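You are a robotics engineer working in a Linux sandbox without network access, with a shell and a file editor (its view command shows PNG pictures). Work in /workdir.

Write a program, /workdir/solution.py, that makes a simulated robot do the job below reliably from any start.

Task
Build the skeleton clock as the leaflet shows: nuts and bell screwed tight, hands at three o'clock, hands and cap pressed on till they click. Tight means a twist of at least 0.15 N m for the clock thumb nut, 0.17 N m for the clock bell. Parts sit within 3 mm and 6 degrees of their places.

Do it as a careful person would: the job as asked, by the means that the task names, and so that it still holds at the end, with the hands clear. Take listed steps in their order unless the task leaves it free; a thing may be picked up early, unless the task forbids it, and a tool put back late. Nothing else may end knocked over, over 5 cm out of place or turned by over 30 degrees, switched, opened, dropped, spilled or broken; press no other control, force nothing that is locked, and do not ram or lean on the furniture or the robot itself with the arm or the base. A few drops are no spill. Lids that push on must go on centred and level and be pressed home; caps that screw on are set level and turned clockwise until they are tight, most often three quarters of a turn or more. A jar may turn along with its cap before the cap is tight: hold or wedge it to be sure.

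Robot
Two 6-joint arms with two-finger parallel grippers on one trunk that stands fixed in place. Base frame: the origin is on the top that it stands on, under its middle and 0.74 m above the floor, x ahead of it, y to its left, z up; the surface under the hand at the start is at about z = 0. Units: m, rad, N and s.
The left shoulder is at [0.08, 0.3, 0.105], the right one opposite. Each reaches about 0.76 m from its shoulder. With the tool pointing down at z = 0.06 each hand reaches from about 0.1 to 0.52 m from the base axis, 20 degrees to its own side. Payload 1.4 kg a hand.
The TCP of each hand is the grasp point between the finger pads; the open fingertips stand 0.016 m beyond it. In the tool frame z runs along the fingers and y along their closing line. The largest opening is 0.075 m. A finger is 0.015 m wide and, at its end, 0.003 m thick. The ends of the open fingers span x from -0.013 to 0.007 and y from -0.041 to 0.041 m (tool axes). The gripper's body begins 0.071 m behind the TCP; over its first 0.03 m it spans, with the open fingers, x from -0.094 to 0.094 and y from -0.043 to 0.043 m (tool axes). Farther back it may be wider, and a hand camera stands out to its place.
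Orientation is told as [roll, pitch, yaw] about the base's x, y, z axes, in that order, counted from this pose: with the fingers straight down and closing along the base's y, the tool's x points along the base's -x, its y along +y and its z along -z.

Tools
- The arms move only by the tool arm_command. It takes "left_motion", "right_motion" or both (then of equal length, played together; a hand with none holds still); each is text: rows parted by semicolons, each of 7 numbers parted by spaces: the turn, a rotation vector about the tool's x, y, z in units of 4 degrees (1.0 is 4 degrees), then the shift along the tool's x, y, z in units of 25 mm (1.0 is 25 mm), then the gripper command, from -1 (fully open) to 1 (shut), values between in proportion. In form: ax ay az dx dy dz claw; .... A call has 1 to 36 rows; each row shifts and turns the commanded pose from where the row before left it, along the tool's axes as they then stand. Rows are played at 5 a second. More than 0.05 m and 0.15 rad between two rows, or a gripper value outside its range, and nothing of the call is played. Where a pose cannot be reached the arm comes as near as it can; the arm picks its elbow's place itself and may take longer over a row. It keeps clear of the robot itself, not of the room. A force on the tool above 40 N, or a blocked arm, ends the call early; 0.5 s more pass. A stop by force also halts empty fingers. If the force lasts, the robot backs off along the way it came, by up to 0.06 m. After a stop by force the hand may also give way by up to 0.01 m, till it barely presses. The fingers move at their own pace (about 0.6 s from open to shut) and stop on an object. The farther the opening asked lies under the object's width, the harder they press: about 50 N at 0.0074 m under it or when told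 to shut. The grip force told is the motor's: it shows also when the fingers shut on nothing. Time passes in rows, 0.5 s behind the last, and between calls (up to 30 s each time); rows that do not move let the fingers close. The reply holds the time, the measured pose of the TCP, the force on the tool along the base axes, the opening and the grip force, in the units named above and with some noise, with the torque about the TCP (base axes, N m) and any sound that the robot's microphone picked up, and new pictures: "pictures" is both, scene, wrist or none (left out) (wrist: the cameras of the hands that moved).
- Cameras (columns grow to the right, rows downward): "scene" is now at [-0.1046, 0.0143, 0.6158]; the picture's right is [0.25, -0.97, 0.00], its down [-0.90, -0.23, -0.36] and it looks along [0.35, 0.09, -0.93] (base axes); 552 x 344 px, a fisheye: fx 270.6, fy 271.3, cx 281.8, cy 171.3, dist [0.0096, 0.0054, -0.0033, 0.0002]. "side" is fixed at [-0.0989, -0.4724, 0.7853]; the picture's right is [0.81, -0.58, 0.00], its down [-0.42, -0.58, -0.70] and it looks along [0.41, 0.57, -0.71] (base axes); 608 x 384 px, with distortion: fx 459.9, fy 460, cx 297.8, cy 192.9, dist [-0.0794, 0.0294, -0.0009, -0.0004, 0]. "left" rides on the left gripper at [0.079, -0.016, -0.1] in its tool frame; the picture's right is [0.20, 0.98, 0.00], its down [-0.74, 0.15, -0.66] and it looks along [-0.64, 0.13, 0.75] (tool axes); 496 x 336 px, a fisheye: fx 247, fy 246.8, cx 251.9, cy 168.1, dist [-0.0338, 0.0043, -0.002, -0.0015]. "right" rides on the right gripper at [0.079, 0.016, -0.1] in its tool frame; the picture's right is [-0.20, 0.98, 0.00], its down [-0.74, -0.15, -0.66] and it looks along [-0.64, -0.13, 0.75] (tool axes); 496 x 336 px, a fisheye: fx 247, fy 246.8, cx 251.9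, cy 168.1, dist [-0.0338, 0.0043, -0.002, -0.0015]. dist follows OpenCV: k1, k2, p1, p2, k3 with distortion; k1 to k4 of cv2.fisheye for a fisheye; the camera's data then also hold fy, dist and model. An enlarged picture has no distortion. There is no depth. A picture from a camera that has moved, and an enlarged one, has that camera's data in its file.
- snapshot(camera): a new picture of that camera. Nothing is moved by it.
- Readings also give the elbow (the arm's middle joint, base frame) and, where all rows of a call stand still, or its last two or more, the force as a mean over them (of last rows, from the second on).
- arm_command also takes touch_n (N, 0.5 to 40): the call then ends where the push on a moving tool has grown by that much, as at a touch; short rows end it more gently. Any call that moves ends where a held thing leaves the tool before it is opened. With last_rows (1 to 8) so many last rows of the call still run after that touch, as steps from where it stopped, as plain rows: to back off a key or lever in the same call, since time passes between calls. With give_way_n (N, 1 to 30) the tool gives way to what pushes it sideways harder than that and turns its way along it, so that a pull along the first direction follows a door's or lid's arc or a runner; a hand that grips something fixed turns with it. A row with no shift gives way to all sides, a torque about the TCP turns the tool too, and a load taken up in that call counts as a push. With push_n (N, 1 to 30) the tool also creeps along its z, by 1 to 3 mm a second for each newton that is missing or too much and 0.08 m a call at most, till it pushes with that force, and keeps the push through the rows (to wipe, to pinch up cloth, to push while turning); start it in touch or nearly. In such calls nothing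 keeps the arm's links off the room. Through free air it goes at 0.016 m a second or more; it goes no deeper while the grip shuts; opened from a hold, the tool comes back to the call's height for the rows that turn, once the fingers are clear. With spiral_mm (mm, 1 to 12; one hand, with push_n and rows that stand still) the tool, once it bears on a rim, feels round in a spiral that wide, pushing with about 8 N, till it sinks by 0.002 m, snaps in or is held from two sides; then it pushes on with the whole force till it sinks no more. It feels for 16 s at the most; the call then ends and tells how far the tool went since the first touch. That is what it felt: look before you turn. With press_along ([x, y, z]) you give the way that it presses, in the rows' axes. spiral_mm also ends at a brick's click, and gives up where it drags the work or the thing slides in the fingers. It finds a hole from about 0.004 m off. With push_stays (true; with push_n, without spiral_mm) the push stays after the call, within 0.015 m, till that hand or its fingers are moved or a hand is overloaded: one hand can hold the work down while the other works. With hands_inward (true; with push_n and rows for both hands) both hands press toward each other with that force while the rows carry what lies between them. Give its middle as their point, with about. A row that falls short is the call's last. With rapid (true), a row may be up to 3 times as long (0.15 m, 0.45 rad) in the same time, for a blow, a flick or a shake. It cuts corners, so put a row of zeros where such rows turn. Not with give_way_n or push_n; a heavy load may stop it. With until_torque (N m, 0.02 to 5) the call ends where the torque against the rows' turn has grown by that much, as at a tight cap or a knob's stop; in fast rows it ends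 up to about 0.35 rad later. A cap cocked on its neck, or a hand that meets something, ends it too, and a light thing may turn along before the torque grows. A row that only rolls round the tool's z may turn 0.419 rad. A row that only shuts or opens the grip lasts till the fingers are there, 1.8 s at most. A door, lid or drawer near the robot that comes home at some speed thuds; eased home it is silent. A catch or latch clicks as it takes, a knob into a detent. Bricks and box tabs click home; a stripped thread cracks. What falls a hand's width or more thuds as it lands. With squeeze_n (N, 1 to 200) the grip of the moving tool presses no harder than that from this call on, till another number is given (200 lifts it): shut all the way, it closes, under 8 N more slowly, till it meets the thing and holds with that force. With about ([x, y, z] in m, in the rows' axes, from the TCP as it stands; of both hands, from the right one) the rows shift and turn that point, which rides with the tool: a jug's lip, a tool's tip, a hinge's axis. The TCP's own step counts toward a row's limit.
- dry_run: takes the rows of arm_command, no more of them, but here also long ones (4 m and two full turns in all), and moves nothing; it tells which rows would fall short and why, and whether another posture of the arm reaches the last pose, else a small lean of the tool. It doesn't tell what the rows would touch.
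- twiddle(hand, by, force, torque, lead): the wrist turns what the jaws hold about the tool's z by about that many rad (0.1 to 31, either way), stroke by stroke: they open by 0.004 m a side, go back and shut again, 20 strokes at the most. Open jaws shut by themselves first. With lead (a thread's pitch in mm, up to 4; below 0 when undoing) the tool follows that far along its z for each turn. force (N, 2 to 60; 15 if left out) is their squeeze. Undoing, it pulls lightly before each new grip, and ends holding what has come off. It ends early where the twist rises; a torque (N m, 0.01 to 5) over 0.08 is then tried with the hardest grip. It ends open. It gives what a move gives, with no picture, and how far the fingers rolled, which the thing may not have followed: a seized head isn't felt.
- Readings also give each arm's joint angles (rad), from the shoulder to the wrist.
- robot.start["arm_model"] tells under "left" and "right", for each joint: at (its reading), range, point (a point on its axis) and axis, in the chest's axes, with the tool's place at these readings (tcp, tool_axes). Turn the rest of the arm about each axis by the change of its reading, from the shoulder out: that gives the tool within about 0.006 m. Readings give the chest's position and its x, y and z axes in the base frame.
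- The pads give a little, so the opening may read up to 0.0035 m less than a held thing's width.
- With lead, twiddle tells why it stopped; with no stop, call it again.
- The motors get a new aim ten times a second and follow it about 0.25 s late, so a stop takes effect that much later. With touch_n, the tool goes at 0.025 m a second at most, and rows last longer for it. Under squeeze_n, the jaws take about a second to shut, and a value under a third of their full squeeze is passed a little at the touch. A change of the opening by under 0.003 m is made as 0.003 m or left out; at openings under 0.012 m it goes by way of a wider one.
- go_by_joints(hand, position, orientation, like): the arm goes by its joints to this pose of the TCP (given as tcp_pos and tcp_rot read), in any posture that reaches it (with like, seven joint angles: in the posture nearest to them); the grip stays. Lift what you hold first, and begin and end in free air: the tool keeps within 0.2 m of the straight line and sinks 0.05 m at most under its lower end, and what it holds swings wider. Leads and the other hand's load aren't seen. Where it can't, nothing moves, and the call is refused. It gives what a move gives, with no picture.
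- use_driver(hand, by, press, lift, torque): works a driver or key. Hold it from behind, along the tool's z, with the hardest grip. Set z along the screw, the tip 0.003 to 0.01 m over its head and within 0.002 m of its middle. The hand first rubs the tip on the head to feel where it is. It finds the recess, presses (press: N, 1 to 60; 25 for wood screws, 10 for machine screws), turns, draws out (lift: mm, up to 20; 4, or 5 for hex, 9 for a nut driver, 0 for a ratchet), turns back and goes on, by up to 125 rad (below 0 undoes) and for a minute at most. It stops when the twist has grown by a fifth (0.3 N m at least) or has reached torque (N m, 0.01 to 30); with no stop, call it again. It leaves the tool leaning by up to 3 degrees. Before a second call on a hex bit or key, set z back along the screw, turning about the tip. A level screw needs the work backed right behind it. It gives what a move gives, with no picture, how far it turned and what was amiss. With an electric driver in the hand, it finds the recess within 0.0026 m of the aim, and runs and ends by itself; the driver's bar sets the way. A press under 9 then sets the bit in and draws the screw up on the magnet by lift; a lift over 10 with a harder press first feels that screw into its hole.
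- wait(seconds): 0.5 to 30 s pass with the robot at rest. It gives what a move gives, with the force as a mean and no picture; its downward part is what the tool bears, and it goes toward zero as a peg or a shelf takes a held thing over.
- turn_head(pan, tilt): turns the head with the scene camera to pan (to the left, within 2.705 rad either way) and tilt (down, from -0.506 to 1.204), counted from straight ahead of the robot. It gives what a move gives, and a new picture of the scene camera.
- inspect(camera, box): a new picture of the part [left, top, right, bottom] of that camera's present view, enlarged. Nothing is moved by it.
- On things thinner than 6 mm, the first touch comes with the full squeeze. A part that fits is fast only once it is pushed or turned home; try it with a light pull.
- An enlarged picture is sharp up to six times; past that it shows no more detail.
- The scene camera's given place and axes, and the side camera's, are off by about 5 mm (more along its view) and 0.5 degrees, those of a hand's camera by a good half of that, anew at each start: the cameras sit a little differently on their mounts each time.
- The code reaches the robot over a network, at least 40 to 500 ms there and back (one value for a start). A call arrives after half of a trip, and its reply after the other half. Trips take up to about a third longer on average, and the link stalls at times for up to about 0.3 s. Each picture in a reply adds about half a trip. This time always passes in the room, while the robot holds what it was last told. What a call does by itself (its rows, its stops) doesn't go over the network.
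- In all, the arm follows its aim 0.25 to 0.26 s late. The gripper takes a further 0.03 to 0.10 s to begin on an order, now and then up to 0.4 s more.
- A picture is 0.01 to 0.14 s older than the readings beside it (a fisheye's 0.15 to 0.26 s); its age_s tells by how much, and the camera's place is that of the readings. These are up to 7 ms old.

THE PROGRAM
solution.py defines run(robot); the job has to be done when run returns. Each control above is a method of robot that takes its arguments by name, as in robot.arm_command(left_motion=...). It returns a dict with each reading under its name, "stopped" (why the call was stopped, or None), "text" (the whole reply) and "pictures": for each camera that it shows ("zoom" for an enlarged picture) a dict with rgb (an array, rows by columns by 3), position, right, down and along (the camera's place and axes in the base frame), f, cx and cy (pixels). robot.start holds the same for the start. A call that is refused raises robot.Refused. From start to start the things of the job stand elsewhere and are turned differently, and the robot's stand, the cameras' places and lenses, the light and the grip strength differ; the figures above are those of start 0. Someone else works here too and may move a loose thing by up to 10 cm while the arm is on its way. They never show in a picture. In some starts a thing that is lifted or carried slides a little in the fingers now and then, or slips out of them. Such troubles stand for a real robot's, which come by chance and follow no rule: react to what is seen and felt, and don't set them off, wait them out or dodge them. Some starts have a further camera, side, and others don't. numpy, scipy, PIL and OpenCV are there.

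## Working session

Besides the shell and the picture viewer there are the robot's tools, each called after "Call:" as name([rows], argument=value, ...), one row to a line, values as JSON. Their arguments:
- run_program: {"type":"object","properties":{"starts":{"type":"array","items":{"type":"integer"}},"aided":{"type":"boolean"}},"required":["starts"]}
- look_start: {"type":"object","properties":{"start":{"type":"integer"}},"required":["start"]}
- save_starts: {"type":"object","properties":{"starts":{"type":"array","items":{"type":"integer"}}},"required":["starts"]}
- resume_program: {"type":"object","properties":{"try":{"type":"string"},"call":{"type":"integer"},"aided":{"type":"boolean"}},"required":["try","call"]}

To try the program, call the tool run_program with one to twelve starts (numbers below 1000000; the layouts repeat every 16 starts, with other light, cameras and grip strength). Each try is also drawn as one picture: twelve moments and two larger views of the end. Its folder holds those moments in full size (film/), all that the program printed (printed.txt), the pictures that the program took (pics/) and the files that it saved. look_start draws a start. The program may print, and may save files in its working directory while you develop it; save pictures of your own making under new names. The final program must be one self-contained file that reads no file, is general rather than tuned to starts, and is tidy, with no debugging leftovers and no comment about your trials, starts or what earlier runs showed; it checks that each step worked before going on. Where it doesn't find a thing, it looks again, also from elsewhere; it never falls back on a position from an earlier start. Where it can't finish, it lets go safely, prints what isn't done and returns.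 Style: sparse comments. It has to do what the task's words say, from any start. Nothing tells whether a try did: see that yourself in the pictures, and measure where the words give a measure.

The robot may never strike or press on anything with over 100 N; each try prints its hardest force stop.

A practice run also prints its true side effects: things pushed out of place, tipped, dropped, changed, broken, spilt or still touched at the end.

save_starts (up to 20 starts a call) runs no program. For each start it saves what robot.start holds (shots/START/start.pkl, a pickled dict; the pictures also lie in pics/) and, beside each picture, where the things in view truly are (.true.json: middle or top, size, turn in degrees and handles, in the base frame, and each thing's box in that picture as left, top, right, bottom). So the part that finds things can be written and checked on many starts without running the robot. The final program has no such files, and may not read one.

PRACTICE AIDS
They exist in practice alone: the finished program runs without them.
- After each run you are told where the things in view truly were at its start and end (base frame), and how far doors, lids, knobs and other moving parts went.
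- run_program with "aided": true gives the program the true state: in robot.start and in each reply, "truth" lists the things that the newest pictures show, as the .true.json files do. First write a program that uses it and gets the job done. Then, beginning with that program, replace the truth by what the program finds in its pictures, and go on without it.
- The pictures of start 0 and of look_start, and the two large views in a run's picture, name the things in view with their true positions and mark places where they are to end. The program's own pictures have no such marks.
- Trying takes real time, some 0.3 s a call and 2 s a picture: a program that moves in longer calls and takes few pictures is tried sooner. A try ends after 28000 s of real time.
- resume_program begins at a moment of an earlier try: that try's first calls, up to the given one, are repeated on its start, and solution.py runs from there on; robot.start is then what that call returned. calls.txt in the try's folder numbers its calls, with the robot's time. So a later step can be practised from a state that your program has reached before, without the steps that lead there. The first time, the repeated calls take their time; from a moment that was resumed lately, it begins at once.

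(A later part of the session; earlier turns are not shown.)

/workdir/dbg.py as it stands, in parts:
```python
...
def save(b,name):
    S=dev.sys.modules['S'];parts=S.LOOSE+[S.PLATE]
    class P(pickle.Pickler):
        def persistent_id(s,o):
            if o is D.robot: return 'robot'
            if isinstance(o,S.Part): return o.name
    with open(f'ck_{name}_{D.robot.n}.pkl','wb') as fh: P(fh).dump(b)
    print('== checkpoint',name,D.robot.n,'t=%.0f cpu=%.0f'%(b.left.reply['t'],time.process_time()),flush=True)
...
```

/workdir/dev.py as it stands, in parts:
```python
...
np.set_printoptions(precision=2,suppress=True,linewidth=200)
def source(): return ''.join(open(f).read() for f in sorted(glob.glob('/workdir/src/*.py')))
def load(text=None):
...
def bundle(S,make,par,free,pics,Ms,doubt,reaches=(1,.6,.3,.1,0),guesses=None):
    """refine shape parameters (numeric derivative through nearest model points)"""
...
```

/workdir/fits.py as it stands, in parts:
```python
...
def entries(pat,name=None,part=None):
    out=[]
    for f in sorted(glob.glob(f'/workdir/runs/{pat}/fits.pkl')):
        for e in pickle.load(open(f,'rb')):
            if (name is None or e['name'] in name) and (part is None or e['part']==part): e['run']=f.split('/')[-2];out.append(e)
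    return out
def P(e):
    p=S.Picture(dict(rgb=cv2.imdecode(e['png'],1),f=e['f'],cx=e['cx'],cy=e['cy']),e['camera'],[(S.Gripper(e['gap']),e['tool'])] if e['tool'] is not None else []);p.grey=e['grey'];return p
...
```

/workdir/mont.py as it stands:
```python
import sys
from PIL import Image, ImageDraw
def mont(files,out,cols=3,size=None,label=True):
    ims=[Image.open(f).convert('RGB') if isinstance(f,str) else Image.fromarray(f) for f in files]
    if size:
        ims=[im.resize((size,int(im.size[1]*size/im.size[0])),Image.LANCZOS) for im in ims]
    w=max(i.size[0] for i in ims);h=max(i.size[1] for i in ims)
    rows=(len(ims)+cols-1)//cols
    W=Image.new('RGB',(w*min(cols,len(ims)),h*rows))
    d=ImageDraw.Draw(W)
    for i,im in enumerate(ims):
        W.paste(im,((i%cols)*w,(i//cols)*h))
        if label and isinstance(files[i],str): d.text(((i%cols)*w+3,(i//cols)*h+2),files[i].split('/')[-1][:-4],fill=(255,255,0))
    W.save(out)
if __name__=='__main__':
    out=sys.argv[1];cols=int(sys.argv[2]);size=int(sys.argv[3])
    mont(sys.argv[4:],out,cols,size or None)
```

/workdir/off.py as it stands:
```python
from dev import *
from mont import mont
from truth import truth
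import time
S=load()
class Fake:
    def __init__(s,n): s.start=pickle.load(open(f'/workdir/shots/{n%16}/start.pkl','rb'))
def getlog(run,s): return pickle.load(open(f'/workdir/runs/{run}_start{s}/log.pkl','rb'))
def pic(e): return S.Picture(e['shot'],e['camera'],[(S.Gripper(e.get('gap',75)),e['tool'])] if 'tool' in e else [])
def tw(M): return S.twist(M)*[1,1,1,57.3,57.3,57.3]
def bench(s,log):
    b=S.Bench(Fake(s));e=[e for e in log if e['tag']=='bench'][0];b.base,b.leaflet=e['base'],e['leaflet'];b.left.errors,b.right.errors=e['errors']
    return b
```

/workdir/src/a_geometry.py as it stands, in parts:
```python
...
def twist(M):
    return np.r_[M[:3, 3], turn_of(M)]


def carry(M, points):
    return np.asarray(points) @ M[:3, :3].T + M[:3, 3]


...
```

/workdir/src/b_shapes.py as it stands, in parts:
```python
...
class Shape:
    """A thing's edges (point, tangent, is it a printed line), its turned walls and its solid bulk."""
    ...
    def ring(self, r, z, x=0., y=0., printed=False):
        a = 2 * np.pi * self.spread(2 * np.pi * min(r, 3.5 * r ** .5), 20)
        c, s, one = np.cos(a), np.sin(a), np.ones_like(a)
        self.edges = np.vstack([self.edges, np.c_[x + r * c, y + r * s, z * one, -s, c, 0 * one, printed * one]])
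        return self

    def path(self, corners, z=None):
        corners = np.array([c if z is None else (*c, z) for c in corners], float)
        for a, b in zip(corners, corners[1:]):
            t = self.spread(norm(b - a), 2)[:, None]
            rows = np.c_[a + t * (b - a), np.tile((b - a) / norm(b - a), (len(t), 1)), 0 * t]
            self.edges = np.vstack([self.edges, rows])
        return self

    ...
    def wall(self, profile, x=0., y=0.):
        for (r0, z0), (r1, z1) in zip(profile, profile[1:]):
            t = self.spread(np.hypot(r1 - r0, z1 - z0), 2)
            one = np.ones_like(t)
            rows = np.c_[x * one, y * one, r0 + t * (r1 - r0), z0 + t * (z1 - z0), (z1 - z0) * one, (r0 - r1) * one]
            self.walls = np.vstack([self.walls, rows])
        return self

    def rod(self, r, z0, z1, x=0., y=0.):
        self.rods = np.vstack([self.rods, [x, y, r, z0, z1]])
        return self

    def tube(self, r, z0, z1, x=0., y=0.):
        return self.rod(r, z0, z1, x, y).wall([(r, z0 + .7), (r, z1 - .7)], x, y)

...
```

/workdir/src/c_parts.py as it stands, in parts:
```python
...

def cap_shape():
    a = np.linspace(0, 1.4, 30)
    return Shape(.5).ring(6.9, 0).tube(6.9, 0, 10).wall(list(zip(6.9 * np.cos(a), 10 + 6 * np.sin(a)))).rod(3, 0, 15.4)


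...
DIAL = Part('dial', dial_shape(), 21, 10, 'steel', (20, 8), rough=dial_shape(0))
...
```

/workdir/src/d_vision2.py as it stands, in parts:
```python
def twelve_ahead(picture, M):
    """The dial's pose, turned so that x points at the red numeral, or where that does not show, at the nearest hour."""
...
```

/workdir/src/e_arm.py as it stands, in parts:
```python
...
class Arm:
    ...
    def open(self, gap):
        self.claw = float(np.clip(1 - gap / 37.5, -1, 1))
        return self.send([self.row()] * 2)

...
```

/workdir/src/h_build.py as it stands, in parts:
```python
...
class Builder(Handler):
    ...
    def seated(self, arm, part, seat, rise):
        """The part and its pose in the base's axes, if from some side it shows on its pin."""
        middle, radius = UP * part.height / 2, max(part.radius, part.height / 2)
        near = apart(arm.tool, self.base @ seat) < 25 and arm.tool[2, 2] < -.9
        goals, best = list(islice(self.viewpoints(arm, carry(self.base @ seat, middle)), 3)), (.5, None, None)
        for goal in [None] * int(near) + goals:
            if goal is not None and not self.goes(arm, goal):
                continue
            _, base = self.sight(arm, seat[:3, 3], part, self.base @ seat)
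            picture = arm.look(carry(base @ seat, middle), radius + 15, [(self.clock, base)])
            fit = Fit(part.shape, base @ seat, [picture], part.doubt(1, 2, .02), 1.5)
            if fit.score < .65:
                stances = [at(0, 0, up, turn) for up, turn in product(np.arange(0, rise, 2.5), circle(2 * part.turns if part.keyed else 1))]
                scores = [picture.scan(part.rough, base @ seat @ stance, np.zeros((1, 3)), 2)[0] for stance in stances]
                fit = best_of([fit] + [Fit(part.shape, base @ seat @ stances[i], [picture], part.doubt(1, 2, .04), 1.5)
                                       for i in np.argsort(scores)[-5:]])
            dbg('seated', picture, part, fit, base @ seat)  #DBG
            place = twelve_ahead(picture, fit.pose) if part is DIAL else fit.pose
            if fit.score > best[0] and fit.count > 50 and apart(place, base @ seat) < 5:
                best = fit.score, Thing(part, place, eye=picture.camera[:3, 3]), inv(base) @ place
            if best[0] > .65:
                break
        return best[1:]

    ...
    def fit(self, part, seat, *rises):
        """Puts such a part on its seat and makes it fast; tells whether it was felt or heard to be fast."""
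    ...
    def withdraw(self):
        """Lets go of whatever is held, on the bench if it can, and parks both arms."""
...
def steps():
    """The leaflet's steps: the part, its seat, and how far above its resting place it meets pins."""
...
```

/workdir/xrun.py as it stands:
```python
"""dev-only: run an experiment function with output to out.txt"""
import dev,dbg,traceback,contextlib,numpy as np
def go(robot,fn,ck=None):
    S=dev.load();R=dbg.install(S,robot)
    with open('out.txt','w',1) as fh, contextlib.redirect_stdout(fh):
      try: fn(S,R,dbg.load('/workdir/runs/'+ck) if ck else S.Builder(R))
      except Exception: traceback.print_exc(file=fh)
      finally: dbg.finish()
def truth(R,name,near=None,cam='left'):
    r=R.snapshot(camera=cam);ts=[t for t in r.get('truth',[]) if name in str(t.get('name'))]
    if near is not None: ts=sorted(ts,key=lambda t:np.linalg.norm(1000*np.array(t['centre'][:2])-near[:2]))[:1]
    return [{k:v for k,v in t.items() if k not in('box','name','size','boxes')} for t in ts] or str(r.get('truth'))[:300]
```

Call:
resume_program(try="032_start5", call=738)

```text
start 5: the program ran to its end; ended at 1975 s after 643 calls; force stops 1, the hardest at 45 N; side effects: none; picture: runs/034_start5/film.png
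truly, at the start (base frame, m): spring barrel middle [0.274, 0.519, 0.008], turned 80.0 degrees; large brass wheel middle [0.174, 0.284, 0.017], turned -20.0 degrees; copper wheel middle [0.122, 0.411, 0.019], turned -8.0 degrees; steel escape wheel middle [0.539, 0.474, 0.021], turned 23.0 degrees; blue anchor middle [0.277, 0.368, 0.031], turned -56.0 degrees; clock pillar middle [0.349, 0.59, 0.022], turned -111.0 degrees; clock pillar middle [0.353, 0.409, 0.032], turned -94.0 degrees; clock pillar middle [0.437, 0.302, 0.032], turned -4.0 degrees; clock pillar middle [0.381, 0.541, 0.022], turned -10.0 degrees; front plate middle [0.38, -0.055, 0.014], turned -90.0 degrees; enamel clock face middle [0.424, -0.231, 0.015], turned -102.0 degrees; clock thumb nut middle [0.094, 0.131, 0.007], turned 161.0 degrees; clock thumb nut middle [0.174, -0.079, 0.007], turned 45.0 degrees; clock thumb nut middle [0.204, -0.139, 0.007], turned -9.0 degrees; clock thumb nut middle [0.144, -0.13, 0.007], turned 125.0 degrees; short hour hand middle [0.206, -0.209, 0.005], turned -109.0 degrees
truly, at the end (base frame, m): spring barrel middle [0.252, 0.13, 0.033], turned -147.0 degrees; large brass wheel middle [0.295, 0.13, 0.042], turned 38.0 degrees; copper wheel middle [0.323, 0.103, 0.044], turned -145.0 degrees; steel escape wheel middle [0.344, 0.13, 0.046], turned -23.0 degrees; blue anchor middle [0.368, 0.13, 0.046], turned -90.0 degrees; clock pillar middle [0.23, 0.185, 0.047], turned -142.0 degrees; clock pillar middle [0.38, 0.075, 0.047], turned -142.0 degrees; clock pillar middle [0.38, 0.185, 0.047], turned -21.0 degrees; clock pillar middle [0.23, 0.075, 0.047], turned -86.0 degrees; front plate middle [0.305, 0.13, 0.071], turned -90.0 degrees; enamel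 clock face middle [0.295, 0.129, 0.075], turned -90.0 degrees; clock thumb nut middle [0.094, 0.131, 0.007], turned 161.0 degrees; clock thumb nut middle [0.174, -0.079, 0.007], turned 45.0 degrees; clock thumb nut middle [0.204, -0.139, 0.007], turned -9.0 degrees; clock thumb nut middle [0.144, -0.13, 0.007], turned 125.0 degrees; short hour hand middle [0.295, 0.119, 0.088], turned -89.0 degrees
```

```bash
cd /workdir/runs/034_start5; wc -l out.txt; grep -v -E '_base|_hold|as much as was asked|_locate|dry_run|miss' out.txt | cut -c1-190 | head -90
```

```text
561 out.txt
plan minute hand [ 299. -166.    3.] 0.85 tilt 1 merit 0.0 0.0
   bare [130.   5.   0.] 2054 0.001
   755 shut tip [296.5 -165.4 5.9] lag [-1.1 -4.8 3.4] F [-3.4 -1.3 2.4] M [-0.05 -0.12 -0.03] gap 14.8 
   762 set down tip [129.7 5.0 7.8] lag [-0.0 -0.0 0.0] F [-0.7 -5.7 -0.8] M [0.00 -0.01 -0.01] gap 14.8 stopped in row 3 (right hand): the force
plan minute hand [131.   5.  11.] 1.0 tilt 0 merit 0.79 lean 0.25
   779 shut tip [131.2 4.2 9.8] lag [-3.2 4.0 -1.8] F [-2.0 3.9 1.5] M [-0.08 -0.08 0.07] gap 14.0 
   795 entered -0.3 tip [308.1 127.0 111.8] lag [-2.9 3.9 -2.7] F [3.5 -2.2 2.3] M [0.04 0.06 0.03] gap 14.0 
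   796 lowered 1.1 tip [308.0 126.5 100.2] lag [-2.5 3.7 -1.7] F [3.6 -2.1 6.2] M [-0.03 -0.02 0.03] gap 14.0 
   0801_seated minute 0.74/244 [0.0 -0.2 0.9 0.3 0.0 1.5] tilt0
   812 pressed 10 None tip [309.2 124.5 104.0] lag [-0.8 -0.5 -1.7] F [0.3 -0.2 11.8] M [-0.10 0.02 -0.01] gap 7.9 
   813 pressed 15 None tip [309.2 124.5 103.8] lag [-0.9 -0.5 -1.9] F [-0.0 -0.1 16.2] M [-0.16 -0.08 0.03] gap 7.9 
   814 pressed 20 None tip [308.8 124.4 103.1] lag [-1.3 -0.1 -2.5] F [-0.9 0.6 20.9] M [-0.15 -0.05 0.03] gap 7.9 
   815 pressed 25 None tip [308.3 125.4 99.4] lag [-3.0 -0.5 -5.9] F [-1.2 0.4 23.8] M [-0.22 -0.15 0.04] gap 7.9 
   816 pressed 30 snap tip [308.0 125.8 98.4] lag [-3.7 -0.6 -6.9] F [-1.4 0.4 30.0] M [-0.32 -0.20 0.05] gap 7.9 
   0822_seated minute 0.77/226 [0.4 0.2 0.8 0.4 -0.3 1.2] tilt1
fast True
== checkpoint 18 822 t=1092 cpu=11
plan cap [ 108. -159.   14.] 0.77 tilt 0 merit 0.64 lean 0.40
   837 shut tip [108.5 -162.6 17.7] lag [-4.6 -0.4 -3.3] F [-0.1 7.8 -0.1] M [-0.05 -0.07 0.09] gap 12.2 
   847 entered -0.7 tip [309.2 125.5 111.6] lag [-6.5 0.2 -5.2] F [3.6 -1.9 2.4] M [0.02 0.06 -0.08] gap 12.2 
   848 lowered 1.9 tip [309.4 125.6 111.1] lag [-6.5 -0.1 -3.3] F [3.0 -1.6 6.3] M [-0.05 0.08 -0.07] gap 12.2 
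   0853_seated cap 0.88/144 [-2.1 0.9 3.3 0.0 0.5 -0.0] tilt1
plan cap [306. 127. 115.] 1.0 tilt 1 merit 0.69 lean 0.25
   863 shut tip [307.4 126.8 111.1] lag [-4.1 -0.3 -6.0] F [4.4 -3.2 2.7] M [0.04 0.03 0.00] gap 12.2 
   879 entered 1.4 tip [307.6 126.7 110.9] lag [0.0 0.0 0.0] F [1.7 -1.1 5.3] M [-0.07 0.01 0.00] gap 12.2 stopped in row 4 (left hand): the force 
   880 lowered 5.0 tip [307.7 126.9 110.9] lag [-0.0 0.0 -0.0] F [-0.9 -0.2 -0.2] M [-0.09 -0.06 0.00] gap 12.2 stopped in row 3 (left hand): the force 
   0884_seated cap 0.88/132 [-2.1 0.5 3.7 -0.1 0.2 -0.0] tilt0
plan cap [307. 127. 115.] 1.0 tilt 0 merit 0.69 lean 0.25
   894 shut tip [307.6 127.4 110.9] lag [-1.1 -0.7 -0.1] F [3.5 -2.7 2.4] M [0.02 0.08 0.08] gap 12.2 
   906 entered 1.1 tip [307.1 126.7 110.4] lag [0.0 0.0 0.0] F [4.3 -2.4 4.0] M [-0.01 -0.03 0.01] gap 12.2 stopped in row 4 (left hand): the force 
   907 lowered 4.4 tip [307.1 126.4 110.2] lag [0.0 0.0 0.0] F [-1.2 0.9 7.9] M [-0.04 -0.04 -0.02] gap 12.2 stopped in row 3 (left hand): the force 
   0911_seated cap 0.88/132 [-1.0 1.2 2.6 -0.7 0.0 -0.0] tilt0
plan cap [307. 128. 115.] 1.0 tilt 0 merit 0.69 lean 0.25
   924 shut tip [308.4 125.7 110.7] lag [-1.8 0.3 -0.4] F [1.6 -0.8 1.1] M [0.02 0.05 -0.02] gap 12.2 
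   934 entered 7.3 tip [310.4 125.0 116.6] lag [0.0 0.0 0.0] F [-5.8 3.5 -2.8] M [-0.02 -0.08 0.09] gap 12.2 stopped in row 2 (left hand): the force 
   945 entered 1.2 tip [308.3 125.8 110.2] lag [-0.0 0.0 0.0] F [3.3 -2.6 6.4] M [-0.03 -0.04 0.00] gap 12.2 stopped in row 4 (left hand): the force 
   946 lowered 4.7 tip [308.3 125.5 110.1] lag [0.0 0.0 0.0] F [-1.9 0.7 8.1] M [-0.04 -0.04 0.00] gap 12.2 stopped in row 4 (left hand): the force 
   0950_seated cap 0.89/132 [-1.2 1.9 2.3 -0.7 -0.3 0.0] tilt0
plan cap [307. 129. 115.] 1.0 tilt 0 merit 0.69 lean 0.25
   963 shut tip [307.1 127.0 110.7] lag [-2.3 -1.3 -0.7] F [0.7 -0.6 0.5] M [0.09 0.08 0.02] gap 12.6 
   973 entered 7.0 tip [310.0 125.7 116.4] lag [0.0 -0.0 0.0] F [-5.3 3.0 -2.7] M [-0.05 -0.01 0.04] gap 12.6 stopped in row 2 (left hand): the force 
   985 entered 7.7 tip [308.8 126.0 116.5] lag [0.0 0.0 -0.0] F [-3.2 1.3 -1.3] M [-0.01 -0.01 -0.03] gap 12.6 stopped in row 3 (left hand): the force 
   1000 entered 1.3 tip [306.9 127.3 110.0] lag [0.0 0.0 0.0] F [2.8 -1.5 4.6] M [-0.02 -0.08 -0.03] gap 12.6 stopped in row 4 (left hand): the force 
   1001 lowered 4.6 tip [307.0 127.3 110.0] lag [0.0 0.0 -0.0] F [1.4 -1.4 9.4] M [-0.05 -0.13 0.01] gap 12.6 stopped in row 3 (left hand): the force 
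   1005_seated cap 0.88/132 [-1.7 0.8 3.2 -0.0 0.1 0.0] tilt0
plan cap [307. 127. 115.] 1.0 tilt 0 merit 0.69 lean 0.25
   1016 shut tip [307.6 126.3 111.4] lag [-1.7 0.9 0.8] F [0.6 0.4 2.6] M [-0.02 0.09 -0.06] gap 12.6 
   1032 entered 0.8 tip [307.6 127.0 111.1] lag [-4.4 -2.2 1.6] F [2.7 -2.9 6.3] M [0.07 -0.04 0.04] gap 12.6 
   1034 lowered 3.6 tip [307.2 126.8 110.1] lag [0.0 0.0 0.0] F [-2.8 1.0 16.7] M [0.10 -0.02 -0.04] gap 12.6 stopped in row 3 (left hand): the force 
   1038_seated cap 0.90/132 [-1.2 0.6 1.9 -0.3 -0.2 -0.0] tilt0
   1051_seated cap 0.90/128 [-1.5 0.8 3.3 -0.3 -0.2 -0.0] tilt0
plan cap [306. 128. 114.] 1.0 tilt 0 merit 0.7 lean 0.25
   1062 shut tip [306.8 126.8 109.3] lag [-2.9 1.1 1.0] F [-0.9 1.4 1.6] M [-0.09 -0.03 -0.02] gap 12.2 
   1077 entered 8.0 tip [310.4 124.5 116.8] lag [0.0 0.0 0.0] F [-1.5 0.8 -0.2] M [0.00 0.01 -0.02] gap 12.2 stopped in row 3 (left hand): the force 
   1092 entered 1.1 tip [307.7 126.7 110.7] lag [-3.2 -2.3 0.7] F [1.8 -1.6 2.7] M [0.05 -0.10 0.02] gap 12.2 
   1093 lowered 4.5 tip [307.7 127.0 110.6] lag [0.0 0.0 0.0] F [1.2 -2.6 9.8] M [-0.10 -0.12 0.03] gap 12.2 stopped in row 3 (left hand): the force 
   1097_seated cap 0.88/132 [-1.4 1.3 2.1 -0.6 0.0 0.0] tilt0
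plan cap [307. 128. 115.] 1.0 tilt 0 merit 0.69 lean 0.25
   1107 shut tip [307.3 126.5 111.2] lag [-2.0 1.1 1.0] F [-2.1 1.9 0.6] M [0.01 0.05 0.03] gap 12.2 
   1123 entered 0.8 tip [306.6 126.3 110.9] lag [0.0 0.0 0.0] F [2.4 -1.1 4.6] M [0.01 -0.01 0.02] gap 12.2 stopped in row 4 (left hand): the force 
   1124 lowered 4.1 tip [307.1 126.6 110.7] lag [-0.0 0.0 0.0] F [0.8 -1.5 8.4] M [-0.04 -0.06 -0.02] gap 12.2 stopped in row 3 (left hand): the force 
   1128_seated cap 0.89/132 [-1.2 0.4 3.2 -0.2 0.1 0.0] tilt0
plan cap [307. 128. 115.] 1.0 tilt 0 merit 0.69 lean 0.25
   1139 shut tip [307.9 127.5 109.9] lag [-2.1 -0.6 0.3] F [2.3 -2.8 1.7] M [0.08 0.05 0.07] gap 12.2 
   1157 entered 1.5 tip [307.8 126.5 109.7] lag [0.0 0.0 0.0] F [2.8 -2.5 5.3] M [-0.06 -0.05 0.02] gap 12.2 stopped in row 4 (left hand): the force 
   1158 lowered 4.8 tip [307.9 126.6 109.6] lag [0.0 0.0 0.0] F [-3.2 1.8 8.7] M [-0.04 -0.08 0.01] gap 12.2 stopped in row 4 (left hand): the force 
   1162_seated cap 0.87/132 [-1.4 0.6 3.0 -0.2 0.0 -0.0] tilt0
plan cap [307. 127. 115.] 1.0 tilt 0 merit 0.69 lean 0.25
   1174 shut tip [307.4 127.5 111.9] lag [-1.7 0.1 -0.1] F [3.9 -3.6 3.6] M [0.04 0.03 0.08] gap 12.2 
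   1190 entered 0.5 tip [306.4 126.6 111.4] lag [-3.7 -0.8 0.9] F [3.0 -2.0 5.7] M [0.03 0.02 0.00] gap 12.2 
   1193 lowered 1.8 tip [306.0 126.1 108.9] lag [-8.5 -0.8 7.3] F [-3.6 3.0 19.6] M [-0.12 -0.14 0.03] gap 12.2 
   1198_seated cap 0.89/132 [-1.7 0.7 2.3 -0.2 -0.3 -0.0] tilt0
plan cap [307. 128. 114.] 1.0 tilt 0 merit 0.7 lean 0.25
   1212 shut tip [307.6 127.0 110.1] lag [-2.3 1.8 1.1] F [0.1 -0.4 3.9] M [-0.13 -0.06 0.04] gap 12.2 
   1230 entered 1.1 tip [308.3 127.1 111.1] lag [-0.0 0.0 0.0] F [1.8 -2.5 5.5] M [-0.04 -0.12 0.00] gap 12.2 stopped in row 4 (left hand): the force 
   1231 lowered 4.7 tip [308.3 127.2 111.0] lag [-0.0 0.0 0.0] F [-1.2 0.6 8.7] M [-0.08 -0.07 0.03] gap 12.2 stopped in row 3 (left hand): the force 
   1235_seated cap 0.89/132 [-1.6 0.3 3.6 -0.0 0.0 -0.0] tilt0
plan cap [307. 128. 115.] 1.0 tilt 0 merit 0.69 lean 0.25
   1248 shut tip [308.0 126.0 110.4] lag [-1.0 0.6 0.5] F [0.8 -0.3 3.6] M [0.01 -0.03 0.08] gap 12.2 
   1266 entered -1.7 tip [307.5 126.9 110.1] lag [-0.6 -0.5 -0.5] F [4.5 -3.0 3.1] M [0.02 0.03 -0.06] gap 12.2 
   1267 lowered 0.7 tip [306.6 125.5 109.9] lag [-0.2 -0.4 0.5] F [4.8 -1.2 5.1] M [-0.02 0.06 -0.12] gap 12.2 
   1271_seated cap 0.90/132 [-1.5 0.4 3.5 -0.1 -0.1 0.0] tilt0
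plan cap [307. 128. 115.] 1.0 tilt 0 merit 0.69 lean 0.25
   1281 shut tip [307.0 127.0 111.3] lag [-2.2 1.0 -0.3] F [4.3 -2.7 2.8] M [0.08 0.08 -0.07] gap 12.2 
   1294 entered 7.2 tip [309.4 126.0 117.3] lag [0.0 0.0 0.0] F [-2.9 2.9 -1.6] M [0.00 -0.03 0.02] gap 12.2 stopped in row 3 (left hand): the force 
   1305 entered 0.6 tip [306.7 126.7 111.1] lag [-3.3 -0.5 0.8] F [4.4 -2.4 4.6] M [0.09 0.01 0.06] gap 12.2 
   1306 lowered 3.7 tip [307.3 127.4 110.9] lag [0.0 0.0 0.0] F [0.3 -0.4 9.2] M [0.00 -0.12 -0.02] gap 12.2 stopped in row 3 (left hand): the force 
   1310_seated cap 0.90/132 [-2.3 0.8 3.4 -0.1 -0.0 -0.0] tilt0
plan cap [306. 128. 115.] 1.0 tilt 0 merit 0.69 lean 0.25
   1321 shut tip [307.6 127.6 111.0] lag [-1.7 0.3 -0.9] F [4.4 -3.8 2.6] M [0.06 0.02 -0.01] gap 12.2 
```

```bash
cd /workdir/runs/034_start5; python ../../mont.py ../../v/a.png 3 496 0801_seated.jpg 0822_seated.jpg 0853_seated.jpg 0884_seated.jpg 084*_hold.jpg 2>&1 | tail -1; ls | grep -E '^08[2-5]' | tr '\n' ' '; grep -n -i -E 'force' calls.txt | tail -5 | cut -c1-200; tail -5 out.txt | cut -c1-200
```

```text
0821_base.jpg 0822_seated.jpg 0825_locate.jpg 0829_locate.jpg 0835_locate.jpg 0839_hold.jpg 0841_hold.jpg 0842_base.jpg 0842_hold.jpg 0844_base.jpg 0844_hold.jpg 0846_base.jpg 0846_hold.jpg 0852_base.jpg 0853_seated.jpg 0856_locate.jpg 0859_locate.jpg   File "solution.py", line 7, in main
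    print('fast',b.fit(*step));dbg.save(b,'%02d'%(i+1))
                 ~~~~~^^^^^^^
  File "S", line 1585, in fit
S.Lost: the cap does not get into its place
```

View /workdir/v/a.png

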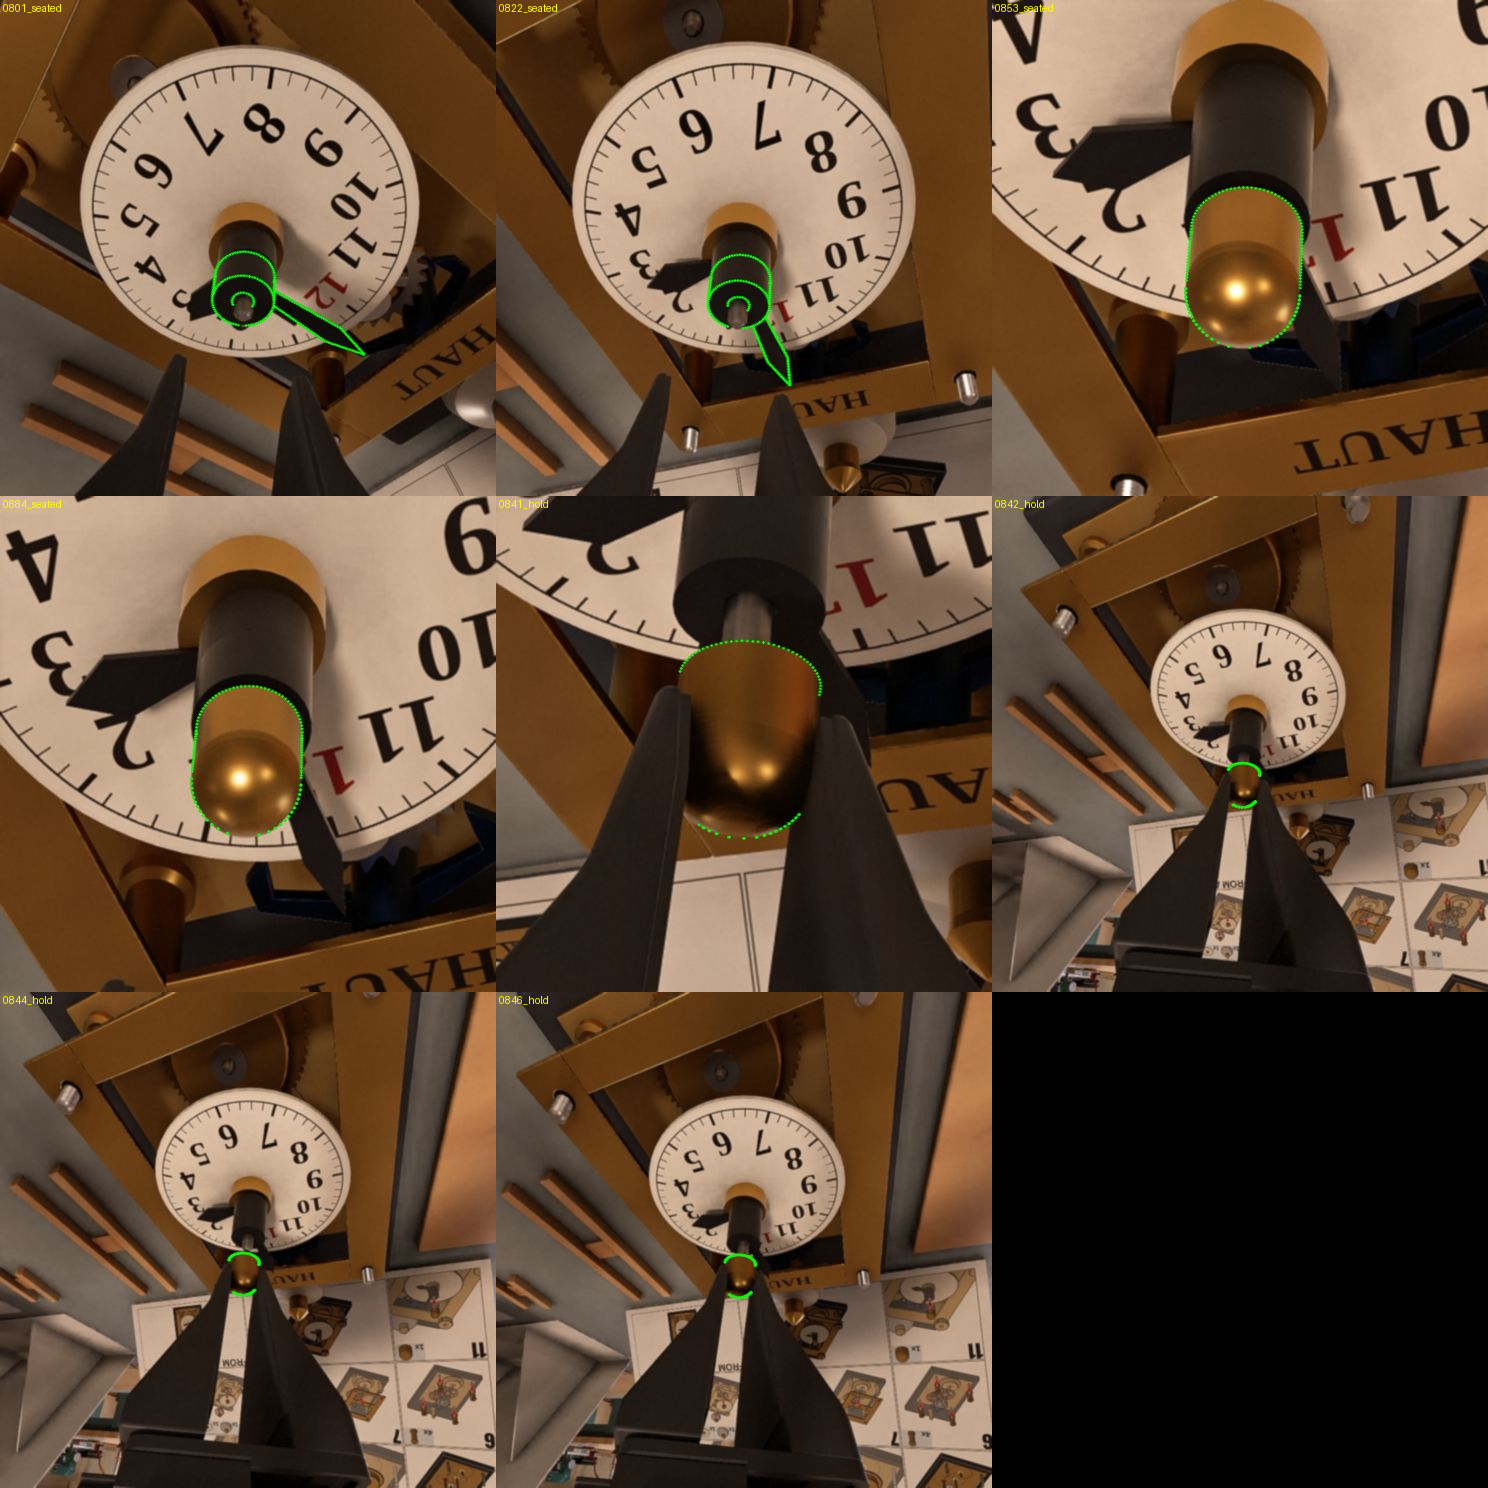

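```bash
cd /workdir; cat fits.py; grep -n -E 'N\b' runs/034_start5/calls.txt | head -3 | cut -c1-200; sed -n 812,818p runs/034_start5/calls.txt | cut -c1-200; grep -E 'F \[[^]]*(3[5-9]|4[0-9])\.[0-9]' runs/034_start5/out.txt | cut -c1-200 | head
```

```text
from off import *
import glob
def entries(pat,name=None,part=None):
    out=[]
    for f in sorted(glob.glob(f'/workdir/runs/{pat}/fits.pkl')):
        for e in pickle.load(open(f,'rb')):
            if (name is None or e['name'] in name) and (part is None or e['part']==part): e['run']=f.split('/')[-2];out.append(e)
    return out
def P(e):
    p=S.Picture(dict(rgb=cv2.imdecode(e['png'],1),f=e['f'],cx=e['cx'],cy=e['cy']),e['camera'],[(S.Gripper(e['gap']),e['tool'])] if e['tool'] is not None else []);p.grey=e['grey'];return p
def crop(e,items=(),k=2,half=250,at=None,gamma=.7):
    p=P(e);im=draw(p,items,k,gamma)
    if at is None: return im
    u=((p.pixels(S.carry(S.inv(p.camera),at))+.5)*k).astype(int).clip(half,496*k-half);return im[u[1]-half:u[1]+half,u[0]-half:u[0]+half]
812 1076.6 s arm_command
813 1079.2 s arm_command
814 1081.8 s arm_command
815 1084.4 s arm_command
816 1087.0 s arm_command
817 1088.4 s arm_command
818 1089.5 s arm_command
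```

```bash
cd /workdir; cat > c1.py <<'E'
from fits import *
import dev
es=entries('034*',['seated'],'cap')
def make(p):
    a=np.linspace(0,1.4,30);r,h,d=p['r'],p['h'],p['d']
    return S.Shape(.5).ring(r,0).tube(r,0,h).wall(list(zip(r*np.cos(a),h+d*np.sin(a)))).rod(3,0,h+d-.6)
pics=[P(e) for e in es]
par,Ms=dev.bundle(S,make,dict(r=6.9,h=10,d=6),['r','h','d'],pics,[e['pose'] for e in es],(.05,.05,3,.002,.002,1e-4),guesses=[e['guess'] for e in es])
for e,M in zip(es,Ms): print(e['n'],S.twist(S.inv(e['guess'])@M)[:3], S.carry(S.inv(e['guess']),e['camera'][:3,3]))
E
python c1.py
```

```text
{'r': (7.03, 0.01), 'h': (9.82, 0.09), 'd': (6.83, 0.14)} [0.9  0.8  0.23 0.22 0.88 0.86 0.9  0.21 0.86 0.87 0.89 0.81 0.84 0.82 0.89]
853 [0.01 0.08 0.92] [-108.71   42.28  127.78]
884 [-0.1  -0.23  0.85] [-98.88  39.35 147.81]
911 [0.01 0.02 0.8 ] [-98.69  42.35 144.59]
950 [0.01 0.03 0.08] [-93.01  48.21 144.21]
1005 [0.04 0.13 0.72] [-100.72   39.94  145.78]
1038 [ 0.06  0.09 -0.01] [-97.55  40.62 145.96]
1051 [0.03 0.06 0.81] [-96.33  42.54 155.57]
1097 [ 0.    0.01 -0.26] [-97.67  42.52 145.24]
1128 [ 0.   -0.06  1.41] [-97.23  42.39 146.83]
1162 [0.04 0.05 1.02] [-98.55  38.2  144.87]
1198 [-0.02 -0.05 -0.25] [-98.78  43.25 145.49]
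1235 [-0.09 -0.26  1.31] [-98.1   38.32 148.24]
1271 [-0.06 -0.16  1.47] [-99.19  41.35 144.25]
1310 [-0.05 -0.04  0.13] [-100.28   40.55  146.75]
1347 [-0.03 -0.08 -0.08] [-98.99  42.05 144.48]
```

```bash
cd /workdir; python - <<'E'
import re
def sub(f,a,b):
    s=open(f).read();assert s.count(a)==1,(f,a,s.count(a));open(f,'w').write(s.replace(a,b))
sub('src/b_shapes.py' if 'def cap_shape' in open('src/b_shapes.py').read() else 'src/c_parts.py',"Shape(.5).ring(6.9, 0).tube(6.9, 0, 10).wall(list(zip(6.9 * np.cos(a), 10 + 6 * np.sin(a)))).rod(3, 0, 15.4)","Shape(.5).ring(7, 0).tube(7, 0, 10).wall(list(zip(7 * np.cos(a), 10 + 6.8 * np.sin(a)))).rod(3, 0, 16.1)")
sub('src/h_build.py',"""            place = twelve_ahead(picture, fit.pose) if part is DIAL else fit.pose
            if fit.score > best[0]""","""            place = twelve_ahead(picture, fit.pose) if part is DIAL else fit.pose
            ray, off = place[:3, 3] - picture.camera[:3, 3], (base @ seat - place)[:2, 3]
            place = at(*ray * np.clip(ray[:2] @ off / (ray[:2] @ ray[:2] + .06 * ray @ ray), -.025, .025)) @ place
            if fit.score > best[0]""")
E
cat > ed.py <<'E'
import glob
def sub(a,b):
    fs=[f for f in glob.glob('/workdir/src/*.py') if a in open(f).read()]
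    assert len(fs)==1 and open(fs[0]).read().count(a)==1,(fs,a)
    s=open(fs[0]).read();open(fs[0],'w').write(s.replace(a,b))
E
cat > solution.py <<'E'
import sys; sys.path.insert(0,'/workdir')
import xrun,dbg,numpy as np
def main(S,R,b):
    for i,step in list(enumerate(S.steps()))[18:]+list(enumerate(S.steps()))[10:14]:
        print('fast',b.fit(*step));dbg.save(b,'%02d'%(i+1))
    b.withdraw()
def run(robot): xrun.go(robot,main,'034_start5/ck_18_822.pkl')
E
```

```text
(no output)
```

Call:
resume_program(try="034_start5", call=822)

```text
start 5: the program ran to its end; ended at 1745 s after 316 calls; force stops 2, the hardest at 46 N; side effects: tsf coil2 tipped; tsf coil2 was pushed out of place; picture: runs/035_start5/film.png
truly, at the start (base frame, m): spring barrel middle [0.274, 0.519, 0.008], turned 80.0 degrees; large brass wheel middle [0.174, 0.284, 0.017], turned -20.0 degrees; copper wheel middle [0.122, 0.411, 0.019], turned -8.0 degrees; steel escape wheel middle [0.539, 0.474, 0.021], turned 23.0 degrees; blue anchor middle [0.277, 0.368, 0.031], turned -56.0 degrees; clock pillar middle [0.349, 0.59, 0.022], turned -111.0 degrees; clock pillar middle [0.353, 0.409, 0.032], turned -94.0 degrees; clock pillar middle [0.437, 0.302, 0.032], turned -4.0 degrees; clock pillar middle [0.381, 0.541, 0.022], turned -10.0 degrees; front plate middle [0.38, -0.055, 0.014], turned -90.0 degrees; enamel clock face middle [0.424, -0.231, 0.015], turned -102.0 degrees; clock thumb nut middle [0.094, 0.131, 0.007], turned 161.0 degrees; clock thumb nut middle [0.174, -0.079, 0.007], turned 45.0 degrees; clock thumb nut middle [0.204, -0.139, 0.007], turned -9.0 degrees; clock thumb nut middle [0.144, -0.13, 0.007], turned 125.0 degrees; short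 hour hand middle [0.206, -0.209, 0.005], turned -109.0 degrees
truly, at the end (base frame, m): spring barrel middle [0.252, 0.13, 0.033], turned -147.0 degrees; large brass wheel middle [0.295, 0.13, 0.042], turned 38.0 degrees; copper wheel middle [0.323, 0.103, 0.044], turned -145.0 degrees; steel escape wheel middle [0.344, 0.13, 0.046], turned -23.0 degrees; blue anchor middle [0.368, 0.13, 0.046], turned -90.0 degrees; clock pillar middle [0.23, 0.185, 0.047], turned -142.0 degrees; clock pillar middle [0.38, 0.075, 0.047], turned -142.0 degrees; clock pillar middle [0.38, 0.185, 0.047], turned -21.0 degrees; clock pillar middle [0.23, 0.075, 0.047], turned -86.0 degrees; front plate middle [0.305, 0.13, 0.071], turned -90.0 degrees; enamel clock face middle [0.295, 0.129, 0.075], turned -90.0 degrees; clock thumb nut middle [0.094, 0.131, 0.007], turned 161.0 degrees; clock thumb nut middle [0.174, -0.079, 0.007], turned 45.0 degrees; clock thumb nut middle [0.204, -0.139, 0.007], turned -9.0 degrees; clock thumb nut middle [0.144, -0.13, 0.007], turned 125.0 degrees; short hour hand middle [0.295, 0.119, 0.088], turned -89.0 degrees
```

```bash
cd /workdir/runs/035_start5; wc -l out.txt; grep -v -E '_base|_hold|as much as was asked|_locate|dry_run|miss' out.txt | cut -c1-170 | head -60
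```

```text
172 out.txt
plan cap [ 108. -159.   14.] 0.77 tilt 0 merit 0.64 lean 0.40
   832 shut tip [112.1 -160.6 13.8] lag [-5.3 -1.9 -3.1] F [-0.0 8.3 0.6] M [-0.11 -0.01 0.01] gap 12.2 
   851 entered 2.9 tip [309.1 125.7 114.2] lag [-0.0 0.0 0.0] F [-3.6 2.7 6.3] M [0.03 0.04 -0.02] gap 12.2 stopped in row 3 (left hand): the force 
   852 lowered 5.9 tip [309.4 125.8 114.2] lag [-0.0 0.0 -0.0] F [-4.0 4.3 -2.0] M [-0.08 -0.11 -0.01] gap 12.2 stopped in row 3 (left hand): the force 
   0856_seated cap 0.31/144 [0.2 0.9 -0.7 1.6 -2.7 0.0] tilt3
   0859_seated cap 0.24/124 [-1.0 -0.2 -0.8 -0.7 -0.2 0.0] tilt1
   0862_seated cap 0.29/119 [-1.1 -0.1 1.4 -2.2 -2.5 -0.0] tilt3
   0865_seated cap 0.26/120 [-0.8 0.2 -0.7 -2.7 3.1 0.0] tilt4
plan cap [197. 558.  14.] 0.52 tilt 1 merit 0.64 lean 0.40
Trying again: the cap is not where it was.
   0881_seated cap 0.27/119 [-1.1 0.0 -0.2 -0.9 0.2 -0.0] tilt1
   0884_seated cap 0.29/120 [-0.8 0.1 0.7 -3.5 -3.1 0.0] tilt4
   0887_seated cap 0.21/136 [-0.8 0.8 -0.2 -0.2 2.3 0.0] tilt2
plan cap [249. 663.   7.] 0.54 tilt 72 merit 0.0 0.0
Trying again: there is no way to take the cap.
   0900_seated cap 0.24/120 [-1.0 -0.1 -0.6 -1.6 0.2 -0.0] tilt2
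   0903_seated cap 0.28/119 [-1.1 0.0 1.2 -0.1 -1.1 0.0] tilt1
   0906_seated cap 0.28/132 [-0.9 0.3 -0.3 -3.9 2.7 0.0] tilt5
plan cap [252. 667.   1.] 0.6 tilt 2 merit 0.54 lean 0.10
Trying again: the cap is not where it was.
   0918_seated cap 0.28/123 [-2.2 0.3 2.6 -1.5 2.2 0.0] tilt3
   0921_seated cap 0.28/119 [-1.3 -0.1 1.8 -2.6 -2.6 -0.0] tilt3
   0924_seated cap 0.23/132 [-0.6 0.3 -0.6 -1.7 2.0 0.0] tilt3
plan cap [217. 845.  14.] 0.66 tilt 51 merit 0.7 lean 0.25
Trying again: the cap is not where it was.
   0940_seated cap 0.24/124 [-1.2 -0.1 -0.6 -0.1 -0.1 -0.0] tilt0
   0943_seated cap 0.26/123 [-0.9 -0.0 0.2 -1.0 -0.7 0.0] tilt1
   0946_seated cap 0.29/132 [-1.0 0.8 0.2 -2.6 4.4 0.0] tilt5
plan cap [325. 663.  10.] 0.55 tilt 35 merit 0.53 lean -0.40
   STOP (130, 130, None) -2.8 q [-1.11  0.56  1.25  1.13  1.4   0.46] elbow 57.0 tip [308. 666.  79.] goal [-1.08  0.6   1.33  1.03  1.41  0.47] least 57 [[0.1319, 0.443,
Trying again: stopped in row 29 (left hand): the force on the tool passed its limit at 46 N (the readings are from after the stop); the commanded pose is now the measured
   0951_seated cap 0.27/119 [-1.1 0.0 -0.4 -0.6 0.4 -0.0] tilt1
   STOP (75, 75, None) -9.2 q [0.6  0.28 1.29 1.52 1.57 0.03] elbow 57.0 tip [321. 110. 160.] goal [0.5  0.23 1.44 1.46 1.68 0.72] least 57 [[0.1381, 0.2469, 0.3581]]
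   no go: a pose is out of reach
   0955_seated cap 0.23/136 [0.5 1.2 0.2 0.8 -1.8 0.0] tilt2
plan cap [325. 663.  10.] 0.55 tilt 35 merit 0.26 lean -0.80
Trying again: the cap is not where it was.
   0971_seated cap 0.29/96 [-0.8 -0.3 -0.9 -2.1 -0.3 0.0] tilt2
   0974_seated cap 0.28/123 [-0.8 0.1 1.0 -1.0 -1.5 0.0] tilt1
   0977_seated cap 0.21/132 [0.5 1.0 -0.3 0.3 -1.4 -0.0] tilt1
plan cap [261. 656.   5.] 0.61 tilt 4 merit 0.0 0.0
Trying again: there is no way to take the cap.
   0990_seated cap 0.26/120 [-0.8 -0.3 -0.7 -1.4 -0.7 -0.0] tilt1
   0993_seated cap 0.29/120 [-0.8 -0.1 0.5 -3.1 -2.8 0.0] tilt4
   0996_seated cap 0.26/136 [0.4 1.2 0.2 0.2 -2.7 -0.0] tilt3
plan cap [263. 658.   6.] 0.58 tilt 5 merit 0.28 lean -0.05
Trying again: the cap is not where it was.
   1012_seated cap 0.25/88 [-0.4 -0.7 -1.8 -2.1 -1.9 0.0] tilt3
   1015_seated cap 0.27/123 [-1.0 -0.1 1.0 -1.6 -0.8 0.0] tilt1
   1018_seated cap 0.21/136 [-1.1 0.2 5.0 0.3 -0.5 0.0] tilt0
plan cap [365. 698.  17.] 0.64 tilt 49 merit 0.44 lean -0.60
Trying again: the cap is not where it was.
   1034_seated cap 0.26/120 [-1.1 -0.2 -0.4 -2.8 -0.2 -0.0] tilt3
   1037_seated cap 0.27/124 [-0.7 0.1 0.1 -1.0 -1.0 0.0] tilt1
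   1040_seated cap 0.24/132 [0.7 0.8 -0.5 -0.3 -2.8 -0.0] tilt3
plan cap [351. 729.  11.] 0.58 tilt 1 merit 0.6 lean 0.40
Trying again: the cap is not where it was.
   1056_seated cap 0.22/74 [-0.9 -0.5 -1.8 -1.7 0.5 -0.0] tilt2
   1059_seated cap 0.28/124 [0.1 -0.6 8.6 0.3 0.9 -0.0] tilt2
   1062_seated cap 0.23/136 [0.3 1.3 0.1 0.9 -1.5 -0.0] tilt2
```

```bash
cd /workdir/runs/035_start5; head -48 out.txt | cut -c1-150; python ../../mont.py ../../v/a.png 4 400 082*_locate.jpg 083[0-4]_locate.jpg 083*_hold.jpg 0849_hold.jpg 0856_seated.jpg 0859_seated.jpg 2>&1 | tail -1
```

```text
plan cap [ 108. -159.   14.] 0.77 tilt 0 merit 0.64 lean 0.40
   0825_locate cap 0.78/157 [0.7 -1.0 4.3 -0.1 0.0 0.0] tilt0
   0827_locate cap 0.72/160 [1.5 0.0 0.1 0.1 -0.0 0.0] tilt0
   0830_locate cap 0.69/168 [-0.3 0.0 -0.6 0.0 0.0 -0.0] tilt0
   832 shut tip [112.1 -160.6 13.8] lag [-5.3 -1.9 -3.1] F [-0.0 8.3 0.6] M [-0.11 -0.01 0.01] gap 12.2 
   0834_hold cap 0.75/66 [-0.4 0.3 -0.6 0.4 0.4 -0.0] tilt1
   0836_hold cap 0.72/65 [-0.4 0.1 0.3 -0.6 0.3 0.0] tilt2
   0837_base  0.62/1713 [0.9 1.5 -0.5 0.4 0.1 0.2] tilt0
   0837_hold cap 0.87/67 [1.7 -0.3 -1.4 -0.6 0.2 -0.0] tilt2
   miss [-2.35 -0.66  3.88] [-1.   1.9 -0.7]
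   0839_base  0.63/1652 [0.7 0.5 -0.4 0.3 0.0 0.1] tilt0
   0839_hold cap 0.91/67 [-0.1 -0.0 0.1 -0.2 -0.0 -0.0] tilt0
   miss [-1.24  1.83  1.52] [-0.45  0.28 -0.1 ]
   0841_base  0.63/1729 [0.5 1.1 -0.7 0.4 0.0 0.1] tilt0
   0841_hold cap 0.96/65 [-0.0 -0.1 0.0 -0.1 0.0 -0.0] tilt0
   miss [ 0.47 -2.2   4.08] [-0.02 -0.24  0.03]
   0843_base  0.62/1639 [0.4 0.9 -0.7 0.4 0.1 0.1] tilt0
   0843_hold cap 0.95/67 [0.1 0.0 -0.1 -0.0 0.1 -0.0] tilt0
   miss [0.88 1.39 0.92] [ 0.02 -0.04  0.69]
   0845_base  0.62/1687 [0.6 0.9 -0.5 0.4 0.0 0.1] tilt0
   0845_hold cap 0.94/68 [0.0 0.1 0.0 0.1 0.2 0.0] tilt1
   miss [-0.54 -0.86  1.72] [0.19 0.32 0.16]
   0847_base  0.60/1645 [-0.4 0.7 -0.4 0.3 0.1 0.0] tilt0
   0847_hold cap 0.96/66 [-0.1 -0.0 0.0 0.1 0.1 0.0] tilt1
   miss [0.61 1.95 0.93] [0.31 0.24 0.33]
   0849_base  0.61/1682 [0.1 0.3 -0.5 0.3 0.1 0.0] tilt0
   0849_hold cap 0.96/67 [-0.2 0.0 0.1 0.1 -0.0 -0.0] tilt0
   miss [-0.1   1.03  2.4 ] [ 0.18 -0.25  0.05]
   851 entered 2.9 tip [309.1 125.7 114.2] lag [-0.0 0.0 0.0] F [-3.6 2.7 6.3] M [0.03 0.04 -0.02] gap 12.2 stopped in row 3 (left hand): the force 
   852 lowered 5.9 tip [309.4 125.8 114.2] lag [-0.0 0.0 -0.0] F [-4.0 4.3 -2.0] M [-0.08 -0.11 -0.01] gap 12.2 stopped in row 3 (left hand): the forc
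   0855_base  0.58/1665 [0.4 2.1 -0.9 0.3 0.1 0.1] tilt0
   0856_seated cap 0.31/144 [0.2 0.9 -0.7 1.6 -2.7 0.0] tilt3
   0858_base  0.60/1714 [1.3 1.5 0.0 -0.0 0.2 0.0] tilt0
   0859_seated cap 0.24/124 [-1.0 -0.2 -0.8 -0.7 -0.2 0.0] tilt1
   0861_base  0.62/1701 [1.2 2.5 0.3 0.8 0.1 0.4] tilt1
   0862_seated cap 0.29/119 [-1.1 -0.1 1.4 -2.2 -2.5 -0.0] tilt3
   0864_base  0.64/2084 [0.3 -0.3 0.2 -0.3 -0.0 -0.2] tilt0
   0865_seated cap 0.26/120 [-0.8 0.2 -0.7 -2.7 3.1 0.0] tilt4
plan cap [197. 558.  14.] 0.52 tilt 1 merit 0.64 lean 0.40
   0868_locate cap 0.29/153 [3.3 13.6 -9.1 -0.7 -0.8 0.0] tilt0
Trying again: the cap is not where it was.
   0880_base  0.59/1746 [1.5 1.7 0.5 0.1 0.1 -0.1] tilt0
   0881_seated cap 0.27/119 [-1.1 0.0 -0.2 -0.9 0.2 -0.0] tilt1
   0883_base  0.62/1697 [1.0 2.3 0.4 0.8 0.2 0.4] tilt1
   0884_seated cap 0.29/120 [-0.8 0.1 0.7 -3.5 -3.1 0.0] tilt4
   0886_base  0.62/2084 [0.3 -0.1 -0.0 -0.3 0.0 -0.2] tilt0
   0887_seated cap 0.21/136 [-0.8 0.8 -0.2 -0.2 2.3 0.0] tilt2
plan cap [249. 663.   7.] 0.54 tilt 72 merit 0.0 0.0
```

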